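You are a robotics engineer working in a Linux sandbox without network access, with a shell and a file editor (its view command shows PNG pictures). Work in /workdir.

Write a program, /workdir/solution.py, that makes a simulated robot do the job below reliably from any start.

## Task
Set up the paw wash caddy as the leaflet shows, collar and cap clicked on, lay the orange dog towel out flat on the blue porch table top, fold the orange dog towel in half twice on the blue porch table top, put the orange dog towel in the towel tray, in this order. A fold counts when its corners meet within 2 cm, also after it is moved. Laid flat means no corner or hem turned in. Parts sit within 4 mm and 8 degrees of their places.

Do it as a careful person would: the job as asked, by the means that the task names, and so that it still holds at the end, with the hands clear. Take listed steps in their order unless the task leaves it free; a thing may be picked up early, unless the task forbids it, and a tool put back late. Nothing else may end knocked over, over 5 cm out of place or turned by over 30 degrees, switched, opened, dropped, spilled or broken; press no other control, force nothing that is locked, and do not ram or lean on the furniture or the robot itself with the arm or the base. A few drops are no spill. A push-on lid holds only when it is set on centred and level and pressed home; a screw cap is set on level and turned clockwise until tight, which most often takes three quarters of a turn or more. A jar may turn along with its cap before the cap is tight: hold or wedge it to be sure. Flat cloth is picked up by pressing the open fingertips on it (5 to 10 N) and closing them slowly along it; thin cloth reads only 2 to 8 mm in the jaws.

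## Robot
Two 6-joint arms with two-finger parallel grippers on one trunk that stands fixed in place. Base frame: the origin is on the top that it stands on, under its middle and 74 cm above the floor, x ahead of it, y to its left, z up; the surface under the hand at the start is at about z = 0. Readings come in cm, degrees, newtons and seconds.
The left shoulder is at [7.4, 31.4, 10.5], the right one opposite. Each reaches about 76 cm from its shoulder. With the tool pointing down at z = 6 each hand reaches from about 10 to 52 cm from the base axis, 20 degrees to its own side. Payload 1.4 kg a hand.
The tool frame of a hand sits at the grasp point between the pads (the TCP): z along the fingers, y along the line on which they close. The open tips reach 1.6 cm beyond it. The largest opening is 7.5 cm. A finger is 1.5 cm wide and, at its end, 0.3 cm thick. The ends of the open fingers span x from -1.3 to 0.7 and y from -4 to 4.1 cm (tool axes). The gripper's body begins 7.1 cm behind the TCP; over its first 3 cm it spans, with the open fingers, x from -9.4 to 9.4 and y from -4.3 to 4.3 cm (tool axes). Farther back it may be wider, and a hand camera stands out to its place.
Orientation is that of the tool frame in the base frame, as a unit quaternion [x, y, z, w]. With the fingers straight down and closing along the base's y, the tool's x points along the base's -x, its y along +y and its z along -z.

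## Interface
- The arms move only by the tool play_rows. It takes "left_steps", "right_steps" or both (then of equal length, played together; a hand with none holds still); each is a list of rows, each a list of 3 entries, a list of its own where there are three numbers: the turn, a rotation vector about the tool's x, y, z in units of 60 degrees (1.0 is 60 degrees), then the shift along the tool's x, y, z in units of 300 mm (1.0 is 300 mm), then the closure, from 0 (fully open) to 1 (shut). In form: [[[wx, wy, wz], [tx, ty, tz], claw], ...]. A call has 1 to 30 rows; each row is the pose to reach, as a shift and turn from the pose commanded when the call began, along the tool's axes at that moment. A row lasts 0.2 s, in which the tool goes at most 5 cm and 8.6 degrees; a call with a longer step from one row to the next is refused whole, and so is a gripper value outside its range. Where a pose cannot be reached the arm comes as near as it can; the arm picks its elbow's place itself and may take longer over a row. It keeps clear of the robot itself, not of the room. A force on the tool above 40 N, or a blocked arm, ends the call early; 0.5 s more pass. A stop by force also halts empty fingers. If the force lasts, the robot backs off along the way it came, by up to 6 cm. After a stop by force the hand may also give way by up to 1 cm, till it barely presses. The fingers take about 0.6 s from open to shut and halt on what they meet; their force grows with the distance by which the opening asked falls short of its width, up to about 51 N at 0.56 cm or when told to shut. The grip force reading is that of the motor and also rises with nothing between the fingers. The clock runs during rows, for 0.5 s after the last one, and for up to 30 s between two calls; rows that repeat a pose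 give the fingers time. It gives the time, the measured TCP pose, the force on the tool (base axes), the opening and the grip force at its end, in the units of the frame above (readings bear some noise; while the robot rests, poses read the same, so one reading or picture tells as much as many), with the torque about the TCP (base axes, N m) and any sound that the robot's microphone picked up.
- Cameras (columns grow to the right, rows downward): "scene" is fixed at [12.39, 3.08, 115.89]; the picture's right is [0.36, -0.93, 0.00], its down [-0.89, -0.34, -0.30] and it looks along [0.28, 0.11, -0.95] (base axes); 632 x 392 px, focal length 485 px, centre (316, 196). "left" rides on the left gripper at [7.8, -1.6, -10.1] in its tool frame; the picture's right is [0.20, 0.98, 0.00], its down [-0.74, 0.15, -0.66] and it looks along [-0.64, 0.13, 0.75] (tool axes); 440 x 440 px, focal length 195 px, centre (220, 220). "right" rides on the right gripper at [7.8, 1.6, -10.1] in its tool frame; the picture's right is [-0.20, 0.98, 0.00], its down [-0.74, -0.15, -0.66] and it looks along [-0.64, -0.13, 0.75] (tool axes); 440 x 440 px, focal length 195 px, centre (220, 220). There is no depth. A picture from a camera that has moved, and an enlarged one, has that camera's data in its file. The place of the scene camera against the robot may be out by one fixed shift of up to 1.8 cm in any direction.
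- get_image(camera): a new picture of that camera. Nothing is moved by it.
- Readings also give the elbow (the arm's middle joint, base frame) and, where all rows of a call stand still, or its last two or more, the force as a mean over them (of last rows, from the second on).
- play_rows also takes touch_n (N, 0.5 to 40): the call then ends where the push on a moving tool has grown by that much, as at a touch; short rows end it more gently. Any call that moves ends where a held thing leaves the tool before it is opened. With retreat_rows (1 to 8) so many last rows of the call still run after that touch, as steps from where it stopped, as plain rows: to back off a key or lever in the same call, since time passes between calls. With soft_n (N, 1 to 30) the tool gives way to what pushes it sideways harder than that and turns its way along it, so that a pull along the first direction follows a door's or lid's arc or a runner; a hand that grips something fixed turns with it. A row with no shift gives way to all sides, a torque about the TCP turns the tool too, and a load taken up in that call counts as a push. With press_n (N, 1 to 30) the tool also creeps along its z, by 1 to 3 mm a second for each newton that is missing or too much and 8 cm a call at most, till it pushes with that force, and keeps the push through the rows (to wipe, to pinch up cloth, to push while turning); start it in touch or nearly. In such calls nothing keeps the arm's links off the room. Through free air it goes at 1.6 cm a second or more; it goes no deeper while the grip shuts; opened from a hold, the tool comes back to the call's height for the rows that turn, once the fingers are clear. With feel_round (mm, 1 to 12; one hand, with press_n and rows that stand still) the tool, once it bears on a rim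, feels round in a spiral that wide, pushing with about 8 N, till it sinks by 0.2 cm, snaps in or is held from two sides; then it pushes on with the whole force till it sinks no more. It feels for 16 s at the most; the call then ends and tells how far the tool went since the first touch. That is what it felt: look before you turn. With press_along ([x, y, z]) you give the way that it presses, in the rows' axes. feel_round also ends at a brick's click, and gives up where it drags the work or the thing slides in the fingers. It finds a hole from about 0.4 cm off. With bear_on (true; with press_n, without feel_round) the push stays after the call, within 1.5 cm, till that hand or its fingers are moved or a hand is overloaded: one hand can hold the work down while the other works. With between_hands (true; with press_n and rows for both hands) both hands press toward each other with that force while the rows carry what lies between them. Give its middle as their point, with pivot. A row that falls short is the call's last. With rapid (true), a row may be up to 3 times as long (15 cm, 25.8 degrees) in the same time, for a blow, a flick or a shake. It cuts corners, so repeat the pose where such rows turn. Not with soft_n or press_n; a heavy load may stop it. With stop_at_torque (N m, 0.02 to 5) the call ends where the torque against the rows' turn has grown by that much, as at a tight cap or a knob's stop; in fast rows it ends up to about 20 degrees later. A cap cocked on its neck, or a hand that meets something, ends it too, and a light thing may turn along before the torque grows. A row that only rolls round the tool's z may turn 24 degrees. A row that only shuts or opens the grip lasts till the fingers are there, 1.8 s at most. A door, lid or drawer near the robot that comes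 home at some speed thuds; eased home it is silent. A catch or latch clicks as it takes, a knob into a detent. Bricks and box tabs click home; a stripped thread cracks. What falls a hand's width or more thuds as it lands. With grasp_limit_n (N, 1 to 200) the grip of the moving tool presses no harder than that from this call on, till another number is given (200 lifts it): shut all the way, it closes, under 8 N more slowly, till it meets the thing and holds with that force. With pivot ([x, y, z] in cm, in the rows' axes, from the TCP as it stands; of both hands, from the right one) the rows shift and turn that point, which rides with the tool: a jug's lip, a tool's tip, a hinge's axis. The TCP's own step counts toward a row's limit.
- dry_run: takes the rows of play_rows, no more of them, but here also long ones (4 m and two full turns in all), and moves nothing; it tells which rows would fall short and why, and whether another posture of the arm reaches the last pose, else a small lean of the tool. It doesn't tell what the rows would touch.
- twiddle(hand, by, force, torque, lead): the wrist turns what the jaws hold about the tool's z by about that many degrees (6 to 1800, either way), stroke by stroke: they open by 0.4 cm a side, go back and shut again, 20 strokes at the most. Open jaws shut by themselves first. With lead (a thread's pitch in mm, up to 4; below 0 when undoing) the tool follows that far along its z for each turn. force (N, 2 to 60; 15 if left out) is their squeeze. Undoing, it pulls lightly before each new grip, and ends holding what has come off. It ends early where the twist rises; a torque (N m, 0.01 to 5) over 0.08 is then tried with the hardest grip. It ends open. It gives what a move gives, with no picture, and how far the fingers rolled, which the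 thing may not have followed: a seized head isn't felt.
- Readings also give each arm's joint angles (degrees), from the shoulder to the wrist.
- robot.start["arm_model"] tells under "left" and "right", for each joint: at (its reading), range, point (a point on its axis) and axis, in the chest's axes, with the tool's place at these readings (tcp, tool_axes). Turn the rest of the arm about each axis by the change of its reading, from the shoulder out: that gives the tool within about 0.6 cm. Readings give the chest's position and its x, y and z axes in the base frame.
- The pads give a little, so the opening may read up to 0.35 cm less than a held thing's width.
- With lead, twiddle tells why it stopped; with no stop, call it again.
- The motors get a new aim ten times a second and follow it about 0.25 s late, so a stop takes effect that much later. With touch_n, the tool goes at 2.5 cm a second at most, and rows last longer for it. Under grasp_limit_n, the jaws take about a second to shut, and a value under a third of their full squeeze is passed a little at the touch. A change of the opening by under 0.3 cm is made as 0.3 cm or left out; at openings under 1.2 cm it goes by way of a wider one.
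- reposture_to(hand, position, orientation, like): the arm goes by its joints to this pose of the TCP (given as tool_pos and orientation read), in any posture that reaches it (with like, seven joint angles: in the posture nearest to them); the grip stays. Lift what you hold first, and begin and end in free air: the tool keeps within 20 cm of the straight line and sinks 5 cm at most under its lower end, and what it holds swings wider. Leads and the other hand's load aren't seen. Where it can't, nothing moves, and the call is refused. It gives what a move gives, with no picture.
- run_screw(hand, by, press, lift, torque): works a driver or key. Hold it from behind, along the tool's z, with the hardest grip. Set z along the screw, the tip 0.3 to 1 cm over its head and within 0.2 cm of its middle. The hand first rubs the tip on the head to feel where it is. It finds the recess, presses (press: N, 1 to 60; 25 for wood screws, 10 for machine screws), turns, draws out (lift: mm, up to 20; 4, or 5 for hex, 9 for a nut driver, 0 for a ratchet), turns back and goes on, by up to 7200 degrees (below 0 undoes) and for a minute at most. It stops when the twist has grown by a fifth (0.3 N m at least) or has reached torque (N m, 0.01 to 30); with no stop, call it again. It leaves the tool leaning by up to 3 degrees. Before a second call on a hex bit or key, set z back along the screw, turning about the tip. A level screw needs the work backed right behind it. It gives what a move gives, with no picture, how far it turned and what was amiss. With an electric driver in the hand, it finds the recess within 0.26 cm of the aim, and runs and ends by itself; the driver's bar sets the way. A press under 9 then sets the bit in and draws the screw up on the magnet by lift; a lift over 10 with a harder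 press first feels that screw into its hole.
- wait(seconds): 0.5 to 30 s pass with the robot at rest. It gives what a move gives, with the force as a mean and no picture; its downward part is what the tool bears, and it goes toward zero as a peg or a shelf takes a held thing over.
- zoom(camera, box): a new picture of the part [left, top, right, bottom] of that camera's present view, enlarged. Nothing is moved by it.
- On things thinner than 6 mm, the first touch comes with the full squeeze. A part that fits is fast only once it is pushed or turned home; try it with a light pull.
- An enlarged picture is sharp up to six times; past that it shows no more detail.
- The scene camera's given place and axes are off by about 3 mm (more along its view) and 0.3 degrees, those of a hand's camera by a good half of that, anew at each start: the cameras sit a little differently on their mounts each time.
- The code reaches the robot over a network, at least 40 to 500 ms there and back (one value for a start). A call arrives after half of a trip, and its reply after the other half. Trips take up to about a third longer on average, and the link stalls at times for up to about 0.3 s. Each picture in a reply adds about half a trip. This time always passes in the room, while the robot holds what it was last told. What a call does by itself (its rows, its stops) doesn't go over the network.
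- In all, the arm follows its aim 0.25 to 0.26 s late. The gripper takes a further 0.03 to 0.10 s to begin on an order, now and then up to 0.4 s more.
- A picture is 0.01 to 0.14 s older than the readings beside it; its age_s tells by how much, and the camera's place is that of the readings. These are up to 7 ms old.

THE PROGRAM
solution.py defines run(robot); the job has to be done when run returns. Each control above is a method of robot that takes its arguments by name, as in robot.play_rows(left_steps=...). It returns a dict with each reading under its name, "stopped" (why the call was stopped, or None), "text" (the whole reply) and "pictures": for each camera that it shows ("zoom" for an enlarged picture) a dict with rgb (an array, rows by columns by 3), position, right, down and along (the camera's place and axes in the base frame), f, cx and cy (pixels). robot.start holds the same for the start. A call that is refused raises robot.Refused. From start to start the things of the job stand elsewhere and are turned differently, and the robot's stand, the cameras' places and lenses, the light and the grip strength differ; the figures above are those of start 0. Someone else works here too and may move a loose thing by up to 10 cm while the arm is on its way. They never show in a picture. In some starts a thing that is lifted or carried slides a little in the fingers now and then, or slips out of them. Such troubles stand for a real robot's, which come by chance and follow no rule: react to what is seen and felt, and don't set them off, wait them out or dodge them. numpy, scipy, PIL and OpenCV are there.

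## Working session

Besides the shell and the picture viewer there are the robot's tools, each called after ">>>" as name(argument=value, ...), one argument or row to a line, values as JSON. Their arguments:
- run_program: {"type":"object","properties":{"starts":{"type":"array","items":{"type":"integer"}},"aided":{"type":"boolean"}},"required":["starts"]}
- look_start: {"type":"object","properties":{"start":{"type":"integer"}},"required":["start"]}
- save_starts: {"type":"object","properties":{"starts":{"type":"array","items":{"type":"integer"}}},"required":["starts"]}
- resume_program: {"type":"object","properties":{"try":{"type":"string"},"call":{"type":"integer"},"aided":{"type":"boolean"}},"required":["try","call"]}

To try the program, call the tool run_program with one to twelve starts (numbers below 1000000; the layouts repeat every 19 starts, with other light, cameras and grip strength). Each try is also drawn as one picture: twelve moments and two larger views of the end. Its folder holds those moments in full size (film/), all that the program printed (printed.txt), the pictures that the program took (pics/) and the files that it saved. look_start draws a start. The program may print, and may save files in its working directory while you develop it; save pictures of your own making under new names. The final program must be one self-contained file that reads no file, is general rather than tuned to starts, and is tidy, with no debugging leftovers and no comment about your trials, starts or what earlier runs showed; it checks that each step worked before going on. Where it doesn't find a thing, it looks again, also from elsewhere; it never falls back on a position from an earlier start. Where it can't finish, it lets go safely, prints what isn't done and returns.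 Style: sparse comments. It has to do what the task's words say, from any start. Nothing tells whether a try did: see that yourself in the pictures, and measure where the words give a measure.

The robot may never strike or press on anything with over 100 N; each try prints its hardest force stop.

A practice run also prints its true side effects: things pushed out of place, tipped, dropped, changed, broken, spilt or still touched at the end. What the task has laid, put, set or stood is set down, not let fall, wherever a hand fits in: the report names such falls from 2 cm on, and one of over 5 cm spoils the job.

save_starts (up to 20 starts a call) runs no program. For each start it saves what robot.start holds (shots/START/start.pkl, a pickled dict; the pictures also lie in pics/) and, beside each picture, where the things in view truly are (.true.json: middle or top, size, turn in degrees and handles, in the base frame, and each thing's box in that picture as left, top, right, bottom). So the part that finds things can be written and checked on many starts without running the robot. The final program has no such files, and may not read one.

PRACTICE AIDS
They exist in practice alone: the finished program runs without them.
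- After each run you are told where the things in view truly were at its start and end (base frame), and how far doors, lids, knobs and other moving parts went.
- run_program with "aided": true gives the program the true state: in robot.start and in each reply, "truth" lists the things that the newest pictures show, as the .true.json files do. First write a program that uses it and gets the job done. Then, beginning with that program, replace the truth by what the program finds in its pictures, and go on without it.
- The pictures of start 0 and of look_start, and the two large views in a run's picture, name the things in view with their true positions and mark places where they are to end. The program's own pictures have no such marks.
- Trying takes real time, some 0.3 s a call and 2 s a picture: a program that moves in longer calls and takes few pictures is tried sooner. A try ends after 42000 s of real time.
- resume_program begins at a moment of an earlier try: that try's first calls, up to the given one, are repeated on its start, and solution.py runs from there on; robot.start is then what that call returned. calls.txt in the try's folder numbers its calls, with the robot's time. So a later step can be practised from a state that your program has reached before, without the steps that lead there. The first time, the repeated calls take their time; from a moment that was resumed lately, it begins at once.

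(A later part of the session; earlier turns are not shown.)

```bash
cd /workdir && cat src/c_edges.py src/d_caddy.py src/m_job.py
```

```text
def ring(radius, z=0.0, n=48, centre=(0, 0)):
    """Points of a level circle, and their outward normals."""
    a = np.linspace(0, 2 * np.pi, n, endpoint=False)
    out = np.stack([np.cos(a), np.sin(a), 0 * a], 1)
    return out * radius + [centre[0], centre[1], z], out


def soft_log(rgb, blur=0.8):
    return np.log(cv2.GaussianBlur(rgb.astype(np.float32), (0, 0), blur) + 12)


def hidden(view, X, balls):
    """Which of the points X lie behind one of the balls, as the camera sees them."""
    centres, radii = balls
    if not len(centres):
        return np.zeros(len(X), bool)
    d, c = X - view.eye, centres - view.eye
    far = np.linalg.norm(d, axis=1)
    along = (d / far[:, None]) @ c.T
    miss2 = (c ** 2).sum(1) - along ** 2
    return ((miss2 < radii ** 2) & (along > radii) & (along < far[:, None])).any(1)


def join(*groups):
    return np.vstack([g[0] for g in groups]), np.concatenate([g[1] for g in groups])


NOTHING = (np.zeros((0, 3)), np.zeros(0))


def edge_normals(view, P, tangent, outward):
    u = view.project(P)
    t = view.project(P + 0.01 * tangent) - u
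    n = unit(np.stack([-t[:, 1], t[:, 0]], 1))
    return u, n * np.where(((view.project(P + 0.01 * outward) - u) * n).sum(1) < 0, -1, 1)[:, None]


def search_edges(img, u, n, reach, strength):
    """The best step along each normal. strength(inner, outer) rates the colours on its two sides."""
    pace = max(0.5, reach / 16)
    s = np.arange(-reach - 1.5, reach + 1.51, pace)
    k = max(1, int(round(1.0 / pace)))
    v = sample(img, u[:, None] + n[:, None] * s[None, :, None])
    rate, s = strength(v[:, :-2 * k], v[:, 2 * k:]), s[k:-k]
    best = np.clip((rate * (1 - 0.3 * (s / s[-1]) ** 2)).argmax(1), 1, len(s) - 2)
    a, b, c = (rate[np.arange(len(u)), best + d] for d in (-1, 0, 1))
    fine = np.clip(0.5 * (a - c) / np.minimum(a - 2 * b + c, -1e-6), -1, 1)
    return u + n * (s[best] + pace * fine)[:, None], b


def fit_steps(residual, x, weight, prior, steps=3):
    """Robust Gauss-Newton; residual(x) is in units of its noise, prior is an information matrix about 0."""
    for _ in range(steps):
        r = residual(x)
        J = np.stack([(residual(x + 1e-3 * e) - r) / 1e-3 for e in np.eye(len(x))], 1)
        w = weight / (1 + r ** 2 / 4) ** 2
        H = J.T @ (J * w[:, None])
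        x = x - np.linalg.solve(H + prior, J.T @ (w * r) + prior @ x)
    return x, H
CADDY_SIDE, CADDY_TOP, CADDY_FLOOR = 15.0, 3.0, 0.5
HOLES = {'washer': (3.06, 3.33, 3.0), 'soap': (4.06, -4.3, 2.1),
         'brush': (-4.68, 3.35, 1.8), 'balm': (-4.0, -4.28, 1.5)}


def flat_pose(x):
    return frame([x[0], x[1], 0], turn([0, 0, np.radians(x[2])]))


def caddy_edges():
    """Edge points of the caddy's top, the way to their brighter side, and the hole they belong to."""
    P, N, owner = [], [], []
    for name, (x, y, r) in HOLES.items():
        p, n = ring(r, CADDY_TOP, 48, (x, y))
        P, N, owner = P + [p], N + [n], owner + [name] * 48
    along = np.linspace(-7, 7, 24)
    for n in (vec(1, 0, 0), vec(0, 1, 0), vec(-1, 0, 0), vec(0, -1, 0)):
        P.append(n * CADDY_SIDE / 2 + np.outer(along, np.cross(UP, n)) + CADDY_TOP * UP)
        N, owner = N + [np.tile(n, (24, 1))], owner + ['side'] * 24
    return np.vstack(P), np.vstack(N), np.array(owner)


def search_caddy(view, around, reach, yaws, step=0.4, skip=()):
    """The place near `around` where the holes are darkest against their rims, and a score up to 1."""
    P, N, owner = caddy_edges()
    keep = (owner != 'side') & ~np.isin(owner, skip) & (np.arange(len(P)) % 4 == 0)
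    n, pad = int(reach / step), int(11 / step)
    line = np.arange(-n - pad, n + pad + 1) * step
    X, Y = np.meshgrid(around[0] + line, around[1] + line, indexing='ij')
    uv = view.project(np.stack([X, Y, 0 * X + CADDY_TOP], -1))
    grey = np.where(view.inside(uv), sample(soft_log(view.rgb).mean(2), uv), np.nan)
    best = (-1, None)
    for yaw in yaws:
        score = 0
        inner, outer = (np.rint(apply(flat_pose([0, 0, yaw]), P[keep] + d * N[keep])[:, :2] / step).astype(int) + pad
                        for d in (-0.5, 0.5))
        for (a, b), (c, d) in zip(inner, outer):
            rise = grey[c:c + 2 * n + 1, d:d + 2 * n + 1] - grey[a:a + 2 * n + 1, b:b + 2 * n + 1]
            score = score + np.nan_to_num(np.clip(rise, -0.5, 0.6))
        i, j = np.unravel_index(score.argmax(), score.shape)
        if score[i, j] > best[0]:
            best = (score[i, j], vec(X[i + pad, 0], Y[0, j + pad], yaw))
    return best[1], best[0] / (0.6 * keep.sum())


def fit_caddy(view, C, blockers=NOTHING, skip=(), slack=0.8, spread=(3, 3, 1.5, 2, 2, 5)):
    """Fits the caddy's edges from its rough pose C. Gives its pose as this view has it, the
    information of that pose (about the caddy's own axes) and the share of rim that matched."""
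    P, N, owner = caddy_edges()
    W = apply(C, P)
    keep = view.inside(view.project(W), 4) & ~hidden(view, W, blockers) & ~np.isin(owner, skip)
    P, N, rim = P[keep], N[keep], owner[keep] != 'side'
    if rim.sum() < 24:
        return C, np.zeros((6, 6)), 0.0
    img = soft_log(view.rgb)
    scale = view.f / np.linalg.norm(C[:3, 3] - view.eye)
    x, prior = np.zeros(6), np.diag(1 / vec(*spread) ** 2)

    def strength(inner, outer):
        d = np.exp(outer).mean(2) - np.exp(inner).mean(2)
        return np.where(rim[:, None], d, np.abs(d))

    for reach in (slack, 0.6 * slack, 0.3, 0.2):
        T = C @ twist(x * DEG6)
        u, n = edge_normals(view, apply(T, P), np.cross(N, UP) @ T[:3, :3].T, N @ T[:3, :3].T)
        found, power = search_edges(img, u, n, max(2.0, reach * scale), strength)
        noise = max(0.4, 0.15 * reach * scale)
        weight = (power > 3) * np.where(rim, 1.0, 0.3 * (reach < 0.4))

        def residual(x):
            return ((view.project(apply(C @ twist(x * DEG6), P)) - found) * n).sum(1) / noise

        x, H = fit_steps(residual, x, weight, prior)
    matched = ((np.abs(residual(x)) < 2.5) & (power > 3))[rim].mean()
    return C @ twist(x * DEG6), H / 12, matched


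class Survey:
    """Works out the errors of both arms and of the scene camera from pictures of the caddy."""
    ARM = np.r_[1.5, 1.5, 0.8, 0.6, 1.0, 0.3, 1.0, 1.2, 1.2, 2.5, 2.0, 3.0, 0.15, 0.15, 0.25, 0.2, 0.2, 0.2]
    SCENE = vec(1.0, 1.0, 1.0, 0.25, 0.25, 0.25)
    PLAY = vec(0.08, 0.08, 0.08, 0.25, 0.25, 0.25)

    def __init__(self, body, scene):
        self.body, self.scene_as_given = body, scene
        self.x = np.zeros(42)
        self.caddies = []
        self.sightings = []

    def scene(self, x=None):
        e = (self.x if x is None else x)[36:42] * DEG6
        return frame(self.scene_as_given[:3, 3] + e[:3], turn(e[3:]) @ self.scene_as_given[:3, :3])

    def camera(self, arm, q, x):
        if arm is None:
            return self.scene(x)
        return arm.camera(q, x[:18] if arm.side == 'left' else x[18:36])

    def add(self, arm, q, view, seen, H):
        """Notes that this view shows the caddy, at its newest place, with the pose `seen`."""
        play = np.zeros((6, 6))
        if arm is not None:
            S = inv(seen) @ arm.pose(q)
            lever = np.eye(6)
            lever[:3, 3:] = np.cross(S[:3, 3], np.eye(3)).T * np.radians(1)
            play = lever @ np.diag(self.PLAY ** 2) @ lever.T
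        root = np.linalg.cholesky(np.linalg.inv(np.linalg.inv(H + 1e-4 * np.eye(6)) + play)).T
        self.sightings.append((arm, q, inv(view.T) @ seen, root, len(self.caddies) - 1))

    def misfit(self, x, sighting):
        arm, q, seen, root, k = sighting
        D = inv(self.camera(arm, q, x) @ seen) @ flat_pose(x[42 + 3 * k:45 + 3 * k])
        return root @ np.r_[D[:3, 3], np.degrees(turn_of(D[:3, :3]))]

    def solve(self, steps=2):
        spread = np.r_[self.ARM, self.ARM, self.SCENE, np.full(3 * len(self.caddies), 1e3)]
        x = np.r_[self.x, np.ravel(self.caddies)]
        for _ in range(steps):
            H, g = np.diag(1 / spread ** 2), x / spread ** 2
            for s in self.sightings:
                first = 36 if s[0] is None else 0 if s[0].side == 'left' else 18
                own = np.r_[first:first + (6 if s[0] is None else 18), 42 + 3 * s[4]:45 + 3 * s[4]]
                r = self.misfit(x, s)
                J = np.stack([(self.misfit(x + 1e-3 * np.eye(len(x))[i], s) - r) / 1e-3 for i in own], 1)
                w = 1 / (1 + r @ r / 40) if len(self.sightings) > 6 and s is not self.sightings[-1] else 1
                H[np.ix_(own, own)] += w * J.T @ J
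                g[own] += w * J.T @ r
            x = x - np.linalg.solve(H, g)
        self.x, self.caddies = x[:42], list(x[42:].reshape(-1, 3))
        self.body.left.errors, self.body.right.errors = x[:18], x[18:36]
class Worker(Body):
    """Looking and getting about among the things on the table."""

    def __init__(self, robot):
        super().__init__(robot)
        self.cameras = {name: View.of(pic) for name, pic in robot.start['pictures'].items()}
        self.survey = Survey(self, self.cameras['scene'].T)
        self.posts = {'unknown': PARTS_BLANKET, 'towel': (42, -10, 24, 7.5), 'mast': (0, 0, 6, 150)}
        self.tables = {}
        self.load = {arm: NOTHING for arm in self.arms}
        self.filled = []

    @property
    def caddy(self):
        return flat_pose(self.survey.caddies[-1])

    def look(self, arm=None, at=None, pad=0.0):
        """A picture of a hand's camera or the scene camera, enlarged on the points `at` if given."""
        name = 'scene' if arm is None else arm.side
        T = self.survey.scene() if arm is None else arm.camera()
        whole = self.cameras[name].at(T)
        if at is not None:
            at = np.atleast_2d(at)
            uv = whole.project(at)
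            size = np.array(whole.rgb.shape[1::-1])
            rim = 3 + pad * whole.f / np.linalg.norm(at - whole.eye, axis=1).min()
            lo, hi = np.clip(uv.min(0) - rim, 0, size), np.clip(uv.max(0) + rim, 0, size)
            half = size * np.clip(((hi - lo) / size).max(), 1 / 6, 1) / 2
            if half[0] < 0.45 * size[0]:
                mid = np.clip((lo + hi) / 2, half, size - half)
                box = np.rint(np.r_[mid - half, mid + half]).astype(int).tolist()
                return View.of(self.call('zoom', camera=name, box=box)['pictures']['zoom']).at(T)
        return View.of(self.call('get_image', camera=name)['pictures'][name]).at(T)

    def hand(self, arm, q=None, opening=None, loaded=True):
        centres, radii = hand_balls(arm, arm.opening if opening is None else opening)
        if loaded:
            centres, radii = join((centres, radii), self.load[arm])
        return apply(arm.pose(q), centres), radii

    def robot_balls(self):
        return join(*[part for arm in self.arms for part in (self.hand(arm), arm.links())])

    def evidence(self, arm=None, at=None, pad=0.0):
        name = 'scene' if arm is None else arm.side
        balls = join(*[b for a in self.arms for b in (self.hand(a, loaded=a is not arm), a.links())])
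        if name not in self.tables:
            self.tables[name] = table_tone(self.look(arm), balls)
        return Evidence(self.look(arm, at, pad), self.tables[name], balls)

    def clear(self, arm, path, opening=None, ignore=()):
        """The least distance of the hand and its load from the things about and from its own shoulder."""
        centres, radii = join(hand_balls(arm, arm.opening if opening is None else opening), self.load[arm])
        posts = np.vstack([post for name, post in self.posts.items() if name not in ignore]
                          + [(*a.base[:2], 6.5, 15) for a in self.arms])
        least = 20.0
        for q in path:
            c = apply(arm.pose(q), centres)
            near = posts[np.hypot(*(posts[:, :2] - c[:, :2].mean(0)).T) < posts[:, 2] + 22]
            if len(near):
                out = np.hypot(c[:, None, 0] - near[:, 0], c[:, None, 1] - near[:, 1]) - near[:, 2]
                up = c[:, None, 2] - near[:, 3]
                d = np.hypot(np.maximum(out, 0), np.maximum(up, 0)) + np.minimum(np.maximum(out, up), 0)
                least = min(least, (d.min(1) - radii).min())
        return least

    def upward(self, arm, q, height):
        """Joint angles over the same spot at this height, leaning out as far as that needs."""
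        T = arm.pose(q)
        axis = np.cross(toward(arm.bearing(T[:3, 3])), UP)
        for lean in range(0, 70, 4):
            high = arm.ik(frame([T[0, 3], T[1, 3], max(height, T[2, 3])], turn(axis * np.radians(lean)) @ T[:3, :3]), q)
            if high is not None:
                return high
        return q

    def travel(self, arm, goal, claw=None, speed=4.0, ignore=()):
        """Goes to these joint angles, over the things on the table."""
        if not arm.synced:
            self.sync(arm)
        need = min(2.0, self.clear(arm, [arm.q], None, ignore) - 0.2, self.clear(arm, [goal], None, ignore) - 0.2)
        floor = min(3.0, *[self.hand(arm, q)[0][:, 2].min() - 0.3 for q in (arm.q, goal)])
        best = (-99, None)
        for height in (None, 12, 15, 18, 21, 24, 28):
            stops = [goal] if height is None else [self.upward(arm, arm.q, height), self.upward(arm, goal, height), goal]
            path = self.split(arm, stops, 2.5)
            low = min(self.hand(arm, q)[0][:, 2].min() for q in path)
            room = min(self.clear(arm, path, None, ignore), need + low - floor)
            best = max(best, (room, stops), key=lambda b: b[0])
            if room >= need:
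                break
        dbg('travel', arm.side, arm.pose(goal)[:3, 3], 'height', height, 'room', round(best[0], 1), round(need, 1))  #DBG
        stops = best[1]
        stops[-1] = self.lead(arm, stops)[-1]
        reply = self.play({arm: self.split(arm, stops, speed)}, None if claw is None else {arm: claw})
        if reply['stopped']:
            raise Failed(f"the {arm.side} hand was stopped on its way: {reply['stopped']}")

    def park(self, arms, region):
        """Folds the arms back to where they hide the least of these points from the scene camera."""
        view = self.cameras['scene'].at(self.survey.scene())
        for arm in arms:
            options = []
            for swing in (0, 25, 50, 75, 100):
                for radius in (17, 24):
                    q = arm.ik(hand_pose(arm.base + radius * toward(arm.out * swing) + 22 * UP, arm.out * swing, 32))
                    if q is not None:
                        hides = hidden(view, region, join(self.hand(arm, q), arm.links(q))).mean()
                        options.append((hides + 1e-4 * np.abs(q - arm.q).max(), q))
            self.travel(arm, min(options, key=lambda o: o[0])[1])

    def viewpoint(self, arm, spot, targets, yaw, pitch, roll=0):
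        """Joint angles near the given hand pose from which the camera sees the targets past the fingers."""
        whole = self.cameras[arm.side]
        tries = sorted((abs(a) + 1.5 * abs(b), a, b) for a in range(-60, 61, 10) for b in range(-24, 41, 8))
        for _, a, b in tries:
            T = hand_pose(spot, yaw + a, pitch + b, roll)
            view = whole.at(T @ arm.lens())
            if not view.inside(view.project(targets), 25).all() or ((targets - view.eye) @ view.T[:3, 2]).min() < 3:
                continue
            q = arm.ik(T, margin=5)
            if q is not None and self.clear(arm, [q]) > 2.5 and hidden(view, targets, self.hand(arm, q)).mean() < 0.1:
                return q
        return None

    def caddy_points(self):
        return apply(self.caddy, [(x, y, CADDY_TOP) for x in (-7, 0, 7) for y in (-7, 0, 7)])

    def sight_caddy(self, arm, view, reach=0.0, turns=(0,)):
        """Fits the caddy in a view and adds it to the survey. Gives its pose in that view, or None."""
        C, blockers = self.caddy, self.robot_balls()
        if reach:
            here = self.survey.caddies[-1]
            C = flat_pose(search_caddy(view, here, reach, here[2] + np.array(turns), 0.25, self.filled)[0])
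        C, H, matched = fit_caddy(view, C, blockers, self.filled)
        dbg('sight', arm and arm.side, (inv(self.caddy) @ C)[:3, 3], np.degrees(turn_of((inv(self.caddy) @ C)[:3, :3])), round(matched, 2))  #DBG
        if matched < 0.6:
            return None
        self.survey.add(arm, None if arm is None else arm.q, view, C, H)
        self.survey.solve()
        return C

    def find_caddy(self):
        for attempt in range(3):
            view = self.look()
            place, score = search_caddy(view, (45, 15), 45, np.arange(-180, 180, 6), 0.5, self.filled)
            self.survey.caddies.append(place)
            if score > 0.5 and self.sight_caddy(None, self.look(None, self.caddy_points(), 3), 1.5, (-4, 0, 4)) is not None:
                return
            self.survey.caddies.pop()
            self.travel(self.left, self.left.ik(hand_pose(self.left.base + [10 * attempt, 20, 22], 80 - 20 * attempt, 32)))
        raise Failed('the caddy was not found')

    def calibrate(self, arm, spots):
        """Looks at the caddy from many postures. spots: bearing, radius, height, pitch and roll of the hand."""
        for k, (bearing, radius, height, pitch, roll) in enumerate(spots):
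            spot = arm.base + radius * toward(bearing) + height * UP
            targets = self.caddy_points()
            yaw = bearing + 0.5 * wrap(heading(targets[4] - spot + 12 * toward(bearing)) - bearing)
            q = self.viewpoint(arm, spot, targets, yaw, pitch, roll)
            if q is None:
                dbg('no viewpoint', k)  #DBG
                continue
            self.travel(arm, q)
            known = sum(s[0] is arm for s in self.survey.sightings)
            reach = 7 if known < 2 else 3
            self.sight_caddy(arm, self.look(arm, self.caddy_points(), reach), reach, np.arange(-8, 9, 2) if known < 3 else (0,))
        if sum(s[0] is arm for s in self.survey.sightings) < 4:
            raise Failed(f'the {arm.side} hand camera did not see the caddy often enough')
        self.survey.solve(3)

    def get_ready(self):
        for arm in self.arms:
            arm.aim = self.upward(arm, arm.q, arm.read[2, 3] + 1.5)
            self.sync(arm)
        self.park(self.arms, PARTS_AREA)
        self.find_caddy()
        self.calibrate(self.left, LEFT_SPOTS)


PARTS_BLANKET = [(45, 15, 26, 10.5), (45, 50, 26, 10.5)]
PARTS_AREA = grid((22, 58), (0, 62), 6, 2.0)
LEFT_SPOTS = [(0, 36, 18, 22, 0), (8, 40, 20, 28, 25), (-10, 43, 16, 22, -30), (-35, 36, 16, 12, 0),
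              (-45, 25, 16, 8, -35), (0, 21, 17, 10, 30), (5, 28, 24, 35, -20), (45, 24, 16, 8, 0),
              (35, 34, 17, 15, 35), (20, 42, 17, 22, -15), (-20, 42, 20, 30, 10)]
RIGHT_SPOTS = [(55, 48, 18, 30, 0), (45, 53, 16, 35, -25), (60, 38, 17, 15, 25), (55, 27, 16, 10, -10),
               (35, 40, 14, 15, 0), (25, 50, 16, 30, 30), (15, 30, 15, 12, 0), (0, 42, 14, 18, -20),
               (35, 42, 28, 45, 10)]
```

```bash
cd /workdir && cat src/e_parts.py src/f_find.py src/dbg.py; cat tools/build.py tools/log.sh; cat /tmp/exp.py
```

```text
class Part:
    """A turned part. profile: (radius, height, colour up to the next point), from the foot's rim to the axis."""

    def __init__(self, name, profile, grip, rims=()):
        self.name, self.grip, self.rims = name, grip, rims
        self.r, self.z = (np.array([p[k] for p in profile], float) for k in (0, 1))
        self.colours = [p[2] for p in profile[:-1]]
        self.radius, self.height = self.r.max(), self.z.max()
        self.normal = unit(np.stack([np.diff(self.z), -np.diff(self.r)], 1))
        self.width = 2 * self.radius_at(grip)
        self.skin = self.spread()

    def radius_at(self, z):
        return np.interp(z, self.z + 1e-4 * np.arange(len(self.z)), self.r, left=0, right=0)

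    def balls(self, T):
        """Balls that roughly fill the part at pose T."""
        size = min(self.radius, self.height / 2)
        levels = np.linspace(0.6 * size, self.height - 0.6 * size, int(self.height / size) + 1)
        c, r = [(0, 0, z) for z in levels], [min(size, self.radius_at(z)) for z in levels]
        if self.radius > size:
            c, r = c + list(ring(self.radius - size + 0.2, size, 10)[0]), r + [size] * 10
        return apply(T, c), np.array(r) + 0.15

    def covers(self, T, eye, X, slack=0.0):
        """Which of the points X the part hides from the eye."""
        back = inv(T)
        X, eye = apply(back, X), apply(back, eye)
        way = unit(eye - X)
        nearest = ((self.height / 2 * UP - X) * way).sum(1)
        t = nearest[:, None] + np.linspace(-1, 1, 50) * (self.height / 2 + self.radius)
        Y = X[:, None] + way[:, None] * t[..., None]
        solid = (Y[..., 2] > -slack) & (Y[..., 2] < self.height + slack)
        reach = self.radius_at(np.clip(Y[..., 2], 0.01, self.height - 0.05)) + slack
        return (solid & (np.hypot(Y[..., 0], Y[..., 1]) < reach) & (t > 0.05)).any(1)

    def outline(self, eye):
        """Points of its edges as seen from `eye` (own axes), with their tangents and outward ways."""
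        far, side = np.hypot(eye[0], eye[1]) + 1e-6, np.arctan2(eye[1], eye[0])
        P, tangent, outward = [], [], []
        normals = np.vstack([[0, -1], self.normal])
        for k, (r, z) in enumerate(zip(self.r[:-1], self.z[:-1])):
            a, b = normals[k], normals[k + 1]
            p, n = ring(r, z, int(20 + 16 * r))
            face = [((n * m[0] + m[1] * UP) * (eye - p)).sum(1) > 0 for m in (a, b)]
            if a[0] * b[1] - a[1] * b[0] > 1e-3:
                on = face[0] != face[1]
                mid = unit(a + b)
                P, tangent, outward = P + [p[on]], tangent + [np.cross(UP, n[on])], outward + [n[on] * mid[0] + mid[1] * UP]
            length = np.hypot(self.r[k + 1] - r, self.z[k + 1] - z)
            cos = (r - b[1] * (eye[2] - z) / b[0]) / far if b[0] > 0.05 else 2
            if abs(cos) < 1 and length > 0.4:
                t = (np.arange(int(length / 0.25)) + 0.5)[:, None] / int(length / 0.25)
                for angle in side + np.arccos(cos) * vec(1, -1):
                    n = toward(np.degrees(angle))
                    lo, hi = n * r + z * UP, n * self.r[k + 1] + self.z[k + 1] * UP
                    P, tangent = P + [lo + t * (hi - lo)], tangent + [np.tile(unit(hi - lo), (len(t), 1))]
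                    outward = outward + [np.tile(n * b[0] + b[1] * UP, (len(t), 1))]
        P, tangent, outward = np.vstack(P), np.vstack(tangent), np.vstack(outward)
        seen = ~self.covers(np.eye(4), eye, P + 0.06 * outward)
        P, tangent, outward = P[seen], tangent[seen], outward[seen]
        for r, z in self.rims:
            p, n = ring(r, z, int(20 + 16 * r))
            on = ((eye - p) * n).sum(1) > (0 if r < self.radius_at(z - 0.02) - 0.05 else 0.3 * far)
            on &= eye[2] > z + 1 or r > self.radius_at(z - 0.02) - 0.05
            P, tangent, outward = np.vstack([P, p[on]]), np.vstack([tangent, np.cross(UP, n[on])]), np.vstack([outward, n[on]])
        return P, tangent, outward

    def spread(self):
        """Points spread over its surface, with normals, areas and colours."""
        out = []
        for k, colour in enumerate(self.colours):
            length = np.hypot(self.r[k + 1] - self.r[k], self.z[k + 1] - self.z[k])
            rows = int(length / 1.3) + 1
            for t in (np.arange(rows) + 0.5) / rows if colour else ():
                r, z = (v[k] + t * (v[k + 1] - v[k]) for v in (self.r, self.z))
                for p, n in zip(*ring(r, z, 10)):
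                    out.append((p, n * self.normal[k, 0] + self.normal[k, 1] * UP, r * length / rows, colour))
        return [np.array(column) for column in zip(*out)]


PARTS = {part.name: part for part in (
    Part('washer', [(2.8, 0, 'teal'), (2.8, 6.8, None), (2.63, 6.85, 'teal'), (2.63, 8.2, 'teal'),
                    (2.33, 8.2, None), (0, 8.2, None)], 5.6, [(2.33, 8.2)]),
    Part('liner', [(2.2, 0, 'lime'), (2.2, 8.9, 'lime'), (1.8, 8.9, None), (0, 8.9, None)], 8.3),
    Part('collar', [(3.0, 0, 'white'), (3.0, 2.5, 'white'), (2.8, 2.7, 'white'), (1.7, 2.7, None),
                    (0, 2.7, None)], 2.05, [(1.7, 2.7)]),
    Part('soap', [(1.9, 0, 'amber'), (1.9, 2.7, 'label'), (1.9, 6.7, 'amber'), (1.9, 8.05, 'amber'),
                  (1.75, 8.2, 'amber'), (1.4, 8.2, 'white'), (1.4, 9.85, 'white'), (1.27, 10, 'white'),
                  (0, 10, None)], 6.6),
    Part('brush', [(1.6, 0, 'bristle'), (1.6, 1.8, 'wood'), (1.6, 3.1, 'wood'), (0.85, 4.0, 'wood'),
                   (1.2, 5.2, 'wood'), (1.2, 6.6, 'wood'), (0.9, 7, 'wood'), (0, 7, None)], 5.8),
    Part('balm', [(1.3, 0, 'pink'), (1.3, 2.5, 'label'), (1.3, 4.8, 'pink'), (1.3, 5.7, 'pink'), (1.18, 5.8, None),
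                  (0.97, 5.8, 'wax'), (0.97, 7.3, 'wax'), (0.8, 7.5, 'wax'), (0, 7.5, None)], 4.9),
    Part('cap', [(1.3, 0, 'pink'), (1.3, 1.95, 'pink'), (1.17, 2.1, 'pink'), (0, 2.1, None)], 2.0))}


def tones(rgb, blur=0.8):
    """Two logarithmic colour ratios and the brightness."""
    L = soft_log(rgb, blur)
    return np.dstack([L[..., 0] - L[..., 1], L[..., 2] - L[..., 1], L.mean(2)])


def fit_part(view, part, T, spread, mask, slack=0.6, squash=0.0):
    """Fits a part's edges from its rough pose T. spread: how far it may shift along its own axes (cm), tilt
    about its grip point (degrees) and be squashed along its y (percent). mask tests for hidden points.
    Gives the pose, the share of edge that matched and the squash."""
    x, prior = np.zeros(6), np.diag(1 / np.maximum(spread, 1e-3) ** 2)
    img, centre = tones(view.rgb, 1.0) * np.float32([1, 1, 0.3]), upright(part.grip * UP)

    def moved(x):
        return T @ centre @ twist(x * DEG6 * [1, 1, 1, 1, 1, 0]) @ inv(centre)

    def shaped(x):
        return moved(x) @ np.diag([1, 1 - (squash + x[5]) / 100, 1, 1])

    def residual(x):
        return ((view.project(apply(shaped(x), P)) - found) * n).sum(1) / max(0.5, 0.2 * pixels)

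    for reach in (slack, 0.5 * slack, 0.2, 0.12):
        now = shaped(x)
        P, tangent, outward = part.outline(apply(np.linalg.inv(now), view.eye))
        W = apply(now, P)
        keep = view.inside(view.project(W), 4) & ~mask(view, W)
        if keep.sum() < 12:
            return T, 0.0, squash
        P, W, R = P[keep], W[keep], now[:3, :3]
        u, n = edge_normals(view, W, tangent[keep] @ R.T, outward[keep] @ R.T)
        pixels = reach * view.f / np.linalg.norm(W.mean(0) - view.eye)
        found, power = search_edges(img, u, n, max(2.0, pixels), lambda a, b: np.linalg.norm(a - b, axis=2))
        x, _ = fit_steps(residual, x, np.clip(power / 0.1, 0, 1) / 6, prior)
    return moved(x), ((np.abs(residual(x)) < 2.5) & (power > 0.04)).mean(), squash + x[5]
# Hue (degrees), its spread, least saturation and the range of brightness, all against the table top.
COLOURS = {'teal': (176, 16, 0.42, -2.4, 0.2), 'lime': (253, 14, 0.5, -2.0, 0.5), 'pink': (18, 14, 0.42, -1.9, 0.3),
           'amber': (300, 13, 0.42, -1.4, 0.4), 'wood': (312, 12, 0.38, -2.4, -0.3), 'wax': (293, 18, 0.18, -0.7, 0.7),
           'towel': (331, 10, 0.6, -2.8, 0.2)}
TABLE_TINT = vec(-0.17, 0.14)


def tints(rgb, blur=0.7):
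    L = np.log(cv2.GaussianBlur(rgb.astype(np.float32), (0, 0), blur) + 4)
    return np.dstack([L[..., 0] - L[..., 1], L[..., 2] - L[..., 1], L.mean(2)])


def table_tone(view, blockers):
    """The tints of the bare table top in this view."""
    X = np.array([(x, y, 0) for x in range(24, 58) for y in range(-22, 68)], float)
    uv = view.project(X)
    t = sample(tints(view.rgb), uv[view.inside(uv) & ~hidden(view, X, blockers)])
    t = t[(np.abs(t[:, :2] - TABLE_TINT).max(1) < 0.3) & (t[:, 2] > np.median(t[:, 2]) - 0.15)]
    if len(t) < 20:
        raise Failed('the table top is not in view')
    return np.median(t[t[:, 1] - t[:, 0] >= np.percentile(t[:, 1] - t[:, 0], 30)], 0)


def ramp(v, lo, hi):
    return np.clip((v - lo) / (hi - lo), 0, 1)


def colour_maps(rgb, table, names=None):
    """How well each pixel fits each colour, from 0 to 1."""
    t = tints(rgb) - np.float32(np.r_[table[:2] - TABLE_TINT, table[2]])
    a, b, light = t[..., 0], t[..., 1], t[..., 2]
    hue, strength = np.degrees(np.arctan2(b, a)), np.hypot(a, b)
    maps = {name: np.exp(-(wrap(hue - h) / (1.3 * spread)) ** 4) * ramp(strength, 0.6 * least, least)
            * ramp(light, lo - 0.3, lo) * ramp(light, hi + 0.3, hi)
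            for name, (h, spread, least, lo, hi) in COLOURS.items() if names is None or name in names}
    if 'wood' in maps:
        maps['wood'] *= 1 - 0.8 * cv2.dilate(cv2.erode(maps['towel'], np.ones((3, 3))), np.ones((5, 5)))
    pale = ramp(np.hypot(a - 0.03, b + 0.04), 0.24, 0.14) * ramp(b - a, 0.2, 0.08)
    maps['white'] = pale * ramp(light, -1.3, -0.9)
    maps['label'] = ramp(np.hypot(a - 0.1, b + 0.13), 0.35, 0.2) * ramp(light, -1.4, -1.0)
    maps['bristle'] = ramp(np.hypot(a - 0.05, b + 0.15), 0.35, 0.2) * ramp(light, -0.1, -0.4) * ramp(light, -2.2, -1.8)
    return {name: m.astype(np.float32) for name, m in maps.items()}


def silhouette(view, part, T, grow=0.0):
    """Convex outline of a part in the picture."""
    P = np.vstack([ring(r + grow, z + grow * np.sign(z - 1), 14)[0] for r, z in zip(part.r[:-1], part.z[:-1])])
    return cv2.convexHull(np.clip(view.project(apply(T, P)), -3000, 3000).astype(np.int32))


class Evidence:
    """The colours of a view, and which of its pixels are free of the robot and of what is known."""

    def __init__(self, view, table, blockers):
        self.view, self.maps = view, colour_maps(view.rgb, table)
        self.free = np.ones(view.rgb.shape[:2], np.float32)
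        depth = (blockers[0] - view.eye) @ view.T[:3, 2]
        for uv, far, r in zip(view.project(blockers[0]), depth, blockers[1]):
            if far > r + 0.5 and np.abs(uv).max() < 3000:
                cv2.circle(self.free, (int(uv[0]), int(uv[1])), int(view.f * r / far + 1), 0, -1)
        self.free[[0, -1]], self.free[:, [0, -1]] = 0, 0

    def explain(self, part, T):
        if (T[:3, 3] - self.view.eye) @ self.view.T[:3, 2] > 4:
            cv2.fillConvexPoly(self.free, silhouette(self.view, part, T, 0.25), 0)

    def rate(self, part, R, spots):
        """For the part, turned by R, at each of these spots: how well it fits, and how much of it shows."""
        view = self.view
        P, N, area, colours = part.skin
        W = spots[:, None] + P @ R.T
        way = unit(view.eye - W)
        uv = view.project(W)
        shown = area * np.clip((way * (N @ R.T)).sum(2) - 0.15, 0, 1) * ((W - view.eye) @ view.T[:3, 2] > 3)
        weight = shown * sample(self.free, uv)
        fits, counts = 0, 0
        for colour in set(colours):
            on = colours == colour
            m = np.maximum(self.maps[colour], 0.8 * self.maps[colours[0]]) if colour == 'label' else self.maps[colour]
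            total = weight[:, on].sum(1) + 1e-9
            fits, counts = fits + (sample(m, uv[:, on]) * weight[:, on]).sum(1) / total ** 0.5, counts + total ** 0.5
        # Just outside of it, its colours should end.
        axis, middle = R[:, 2], spots + R[:, 2] * part.height / 2
        sight = unit(view.eye - middle)
        across = unit(np.cross(sight, axis) + 1e-6)
        ahead = np.cross(across, sight)
        flat = np.cross(across, axis)
        halo = [middle + t * part.height * axis + s * (part.radius + 0.7) * across for t in (-0.35, 0, 0.35) for s in (1, -1)]
        halo += [middle + s * (part.height / 2 * axis + 0.7 * ahead + k * flat * part.radius_at(part.height / 2 * (1 + 0.95 * s)))
                 + d * 0.6 * part.radius * across for s in (1, -1) for d in (-1, 0, 1)
                 for k in [np.sign((sight * axis).sum(1))[:, None] * (1 - 0.2 * abs(d))]]
        uv = view.project(np.stack(halo, 1))
        own = np.max([self.maps[c] for c in set(colours) - {'label', 'bristle'}], 0)
        spill = sample(own * self.free, uv).mean(1)
        return fits / counts - 0.9 * spill, weight.sum(1) / (shown.sum(1) + 1e-9)


def rate_all(evidence, part, R, spots):
    """Scores of the part at these spots over all the views, and how much was seen of it."""
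    rated = np.array([e.rate(part, R, spots) for e in evidence])
    seen = rated[:, 1] ** 2
    return (rated[:, 0] * seen).sum(0) / (seen.sum(0) + 0.15), seen.sum(0)


def grid(xs, ys, step, z=0.0):
    X, Y = np.meshgrid(np.arange(xs[0], xs[1] + 1e-6, step), np.arange(ys[0], ys[1] + 1e-6, step))
    return np.stack([X.ravel(), Y.ravel(), np.full(X.size, z)], 1)


def search_standing(evidence, part, spots):
    """Where among these spots the part stands, and the score of that."""
    likely = np.zeros(len(spots), bool)
    for e in evidence:
        own = np.max([e.maps[c] for c in set(part.skin[3]) - {'label', 'bristle'}], 0)
        likely |= sample(cv2.dilate(own * e.free, np.ones((5, 5))), e.view.project(spots + (part.height - 0.3) * UP + [0.8 * part.r[-2], 0, 0])) > 0.3
    if not likely.any():
        return spots[0], 0.0
    spot = spots[likely][rate_all(evidence, part, np.eye(3), spots[likely])[0].argmax()]
    near = spot + grid((-0.9, 0.9), (-0.9, 0.9), 0.15)
    score = rate_all(evidence, part, np.eye(3), near)[0]
    return near[score > score.max() - 0.04].mean(0), score.max()


def carve(evidence, colour, xs, ys, top):
    """Posts (x, y, radius, height) wherever all views show this colour."""
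    ground = grid(xs, ys, 1.5)
    height = np.zeros(len(ground))
    for z in np.arange(0.5, top, 1.0):
        seen = vetoes = 0
        for e in evidence:
            uv = e.view.project(ground + z * UP)
            free = (sample(e.free, uv) > 0.9) & ((ground + z * UP - e.view.eye) @ e.view.T[:3, 2] > 3)
            shows = sample(cv2.morphologyEx(e.maps[colour], cv2.MORPH_CLOSE, np.ones((9, 9))), uv) > 0.3
            seen, vetoes = seen + (free & shows), vetoes + (free & ~shows)
        height[(seen > 0) & (vetoes == 0) & ((height > 0) | (z < 3))] = z + 0.5
    return np.c_[ground[:, :2], np.full(len(ground), 0.7), height][height > 0]
import pickle, os, json, time as _time
_LOG = open('log.txt', 'w')
_STATE = {'n': 0, 'truth': {}, 't0': _time.time(), 'time': 0}
np.set_printoptions(suppress=True, linewidth=200, precision=2)


def dbg(*a):
    print(f"[{_STATE['n']} t={_STATE['time']:.0f} r={_time.time()-_STATE['t0']:.0f}]", *a, file=_LOG, flush=True)


def dbg_call(body, name, args, reply):
    _STATE['n'] += 1
    _STATE['time'] = reply.get('time', _STATE['time'])
    for t in reply.get('truth', []) or []:
        _STATE['truth'][t['name']] = t
    _STATE['reply'] = reply
    if 'left_moment' in reply:
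        _STATE.setdefault('trace', []).append((_STATE['n'], name, [(a.aim.copy(), a.q.copy(), a.force.copy(), np.array(reply[a.side + '_moment']), a.opening) for a in body.arms]))
    known = ('stopped', 'text', 'time', 'truth', 'pictures', 'taken', 'chest position', 'chest axes')
    extra = {k: v for k, v in reply.items() if k not in known and not k.startswith(('left_', 'right_')) and 'joints allow' not in k and 'times; it has' not in k}
    if reply.get('stopped') or extra:
        dbg('   reply', name, reply.get('stopped'), extra)


def truth(name):
    for k, t in _STATE['truth'].items():
        if name in k:
            return t


def dbg_img(name, img):
    cv2.imwrite(f"d{_STATE['n']:04d}_{name}.jpg", np.ascontiguousarray(img[..., ::-1]), [cv2.IMWRITE_JPEG_QUALITY, 88])


def dbg_save(name, obj):
    pickle.dump(obj, open(f"d{_STATE['n']:04d}_{name}.pkl", 'wb'))


def _register():
    import sys, types
    m = types.ModuleType('<run_path>')
    m.__dict__.update({k: v for k, v in globals().items() if isinstance(v, type)})
    sys.modules['<run_path>'] = m


def dbg_keep(w, name):
    _register()
    robot, w.robot = w.robot, None
    pickle.dump((w, _STATE['n'], _STATE['truth']), open(f"ck_{name}_{_STATE['n']}.pkl", 'wb'))
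    w.robot = robot


def dbg_resume(robot, path, cls=None):
    _register()
    w, _STATE['n'], _STATE['truth'] = pickle.load(open('/workdir/runs/' + path, 'rb'))
    w.robot = robot
    if cls:
        w.__class__ = cls
    return w


def dbg_part(name, view, items):
    im = np.ascontiguousarray(view.rgb).copy()
    for part, T in items:
        P = caddy_edges()[0] if part is None else part.outline(apply(inv(T), view.eye))[0]
        for u in view.project(apply(T, P)):
            cv2.circle(im, (int(round(u[0] * 4)), int(round(u[1] * 4))), 3, (255, 255, 0), -1, cv2.LINE_AA, 2)
    dbg_img(name, im)


def tilt(T):
    return np.degrees(turn_of(T[:3, :3]))[:2] if abs(T[2, 2]) < 0 else np.degrees(np.arcsin(T[:2, 2]))


def dbg_off(w, name, T):
    t, c = truth({'balm': 'balm stick'}.get(name, name)), truth('caddy')
    if t is None or c is None:
        return None
    return apply(inv(w.caddy), apply(T, PARTS[name].height / 2 * UP)) - (np.array(t['centre']) - np.array(c['centre']) * [1, 1, 0])
import sys,glob,os
os.chdir('/workdir')
final='final' in sys.argv
extra=[a for a in sys.argv[1:] if a.endswith('.py')]
files=sorted(glob.glob('src/[a-z]_*.py'))
if not final: files.insert(1,'src/dbg.py')
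out=[]
for f in files+extra:
    t=open(f).read().strip('\n')
    if final: t='\n'.join(l for l in t.split('\n') if '#DBG' not in l)
    out.append(t)
src='\n\n\n'.join(out)+'\n'
compile(src,'solution.py','exec')
open('solution.py' if 'lib' not in sys.argv else 'tools/sol.py','w').write(src.replace("open('log.txt', 'w')","sys.stdout").replace('import pickle, os','import sys, pickle, os') if 'lib' in sys.argv else src)
print(len(src.split('\n')),'lines')
#!/bin/bash
# usage: log.sh [run dir or empty for last] [from pattern]
d=${1:-$(ls -d /workdir/runs/* | tail -1)}
sed -n "/${2:-.}/,\$p" $d/log.txt | grep -v -E "travel|sight " | sed 's/  */ /g; s/ t=[0-9]* r=[0-9]*//; s/\[ /[/g; s/ \]/]/g' | cut -c1-180
def run(robot):
    w=dbg_resume(robot,'012_start2/ck_washer_70.pkl')
    for n in ['liner','collar','soap','brush','balm','cap']:
        if not w.take(n): print('take failed',n); return
        dbg_keep(w,'took'+n); w.put(n); dbg_keep(w,n)
```

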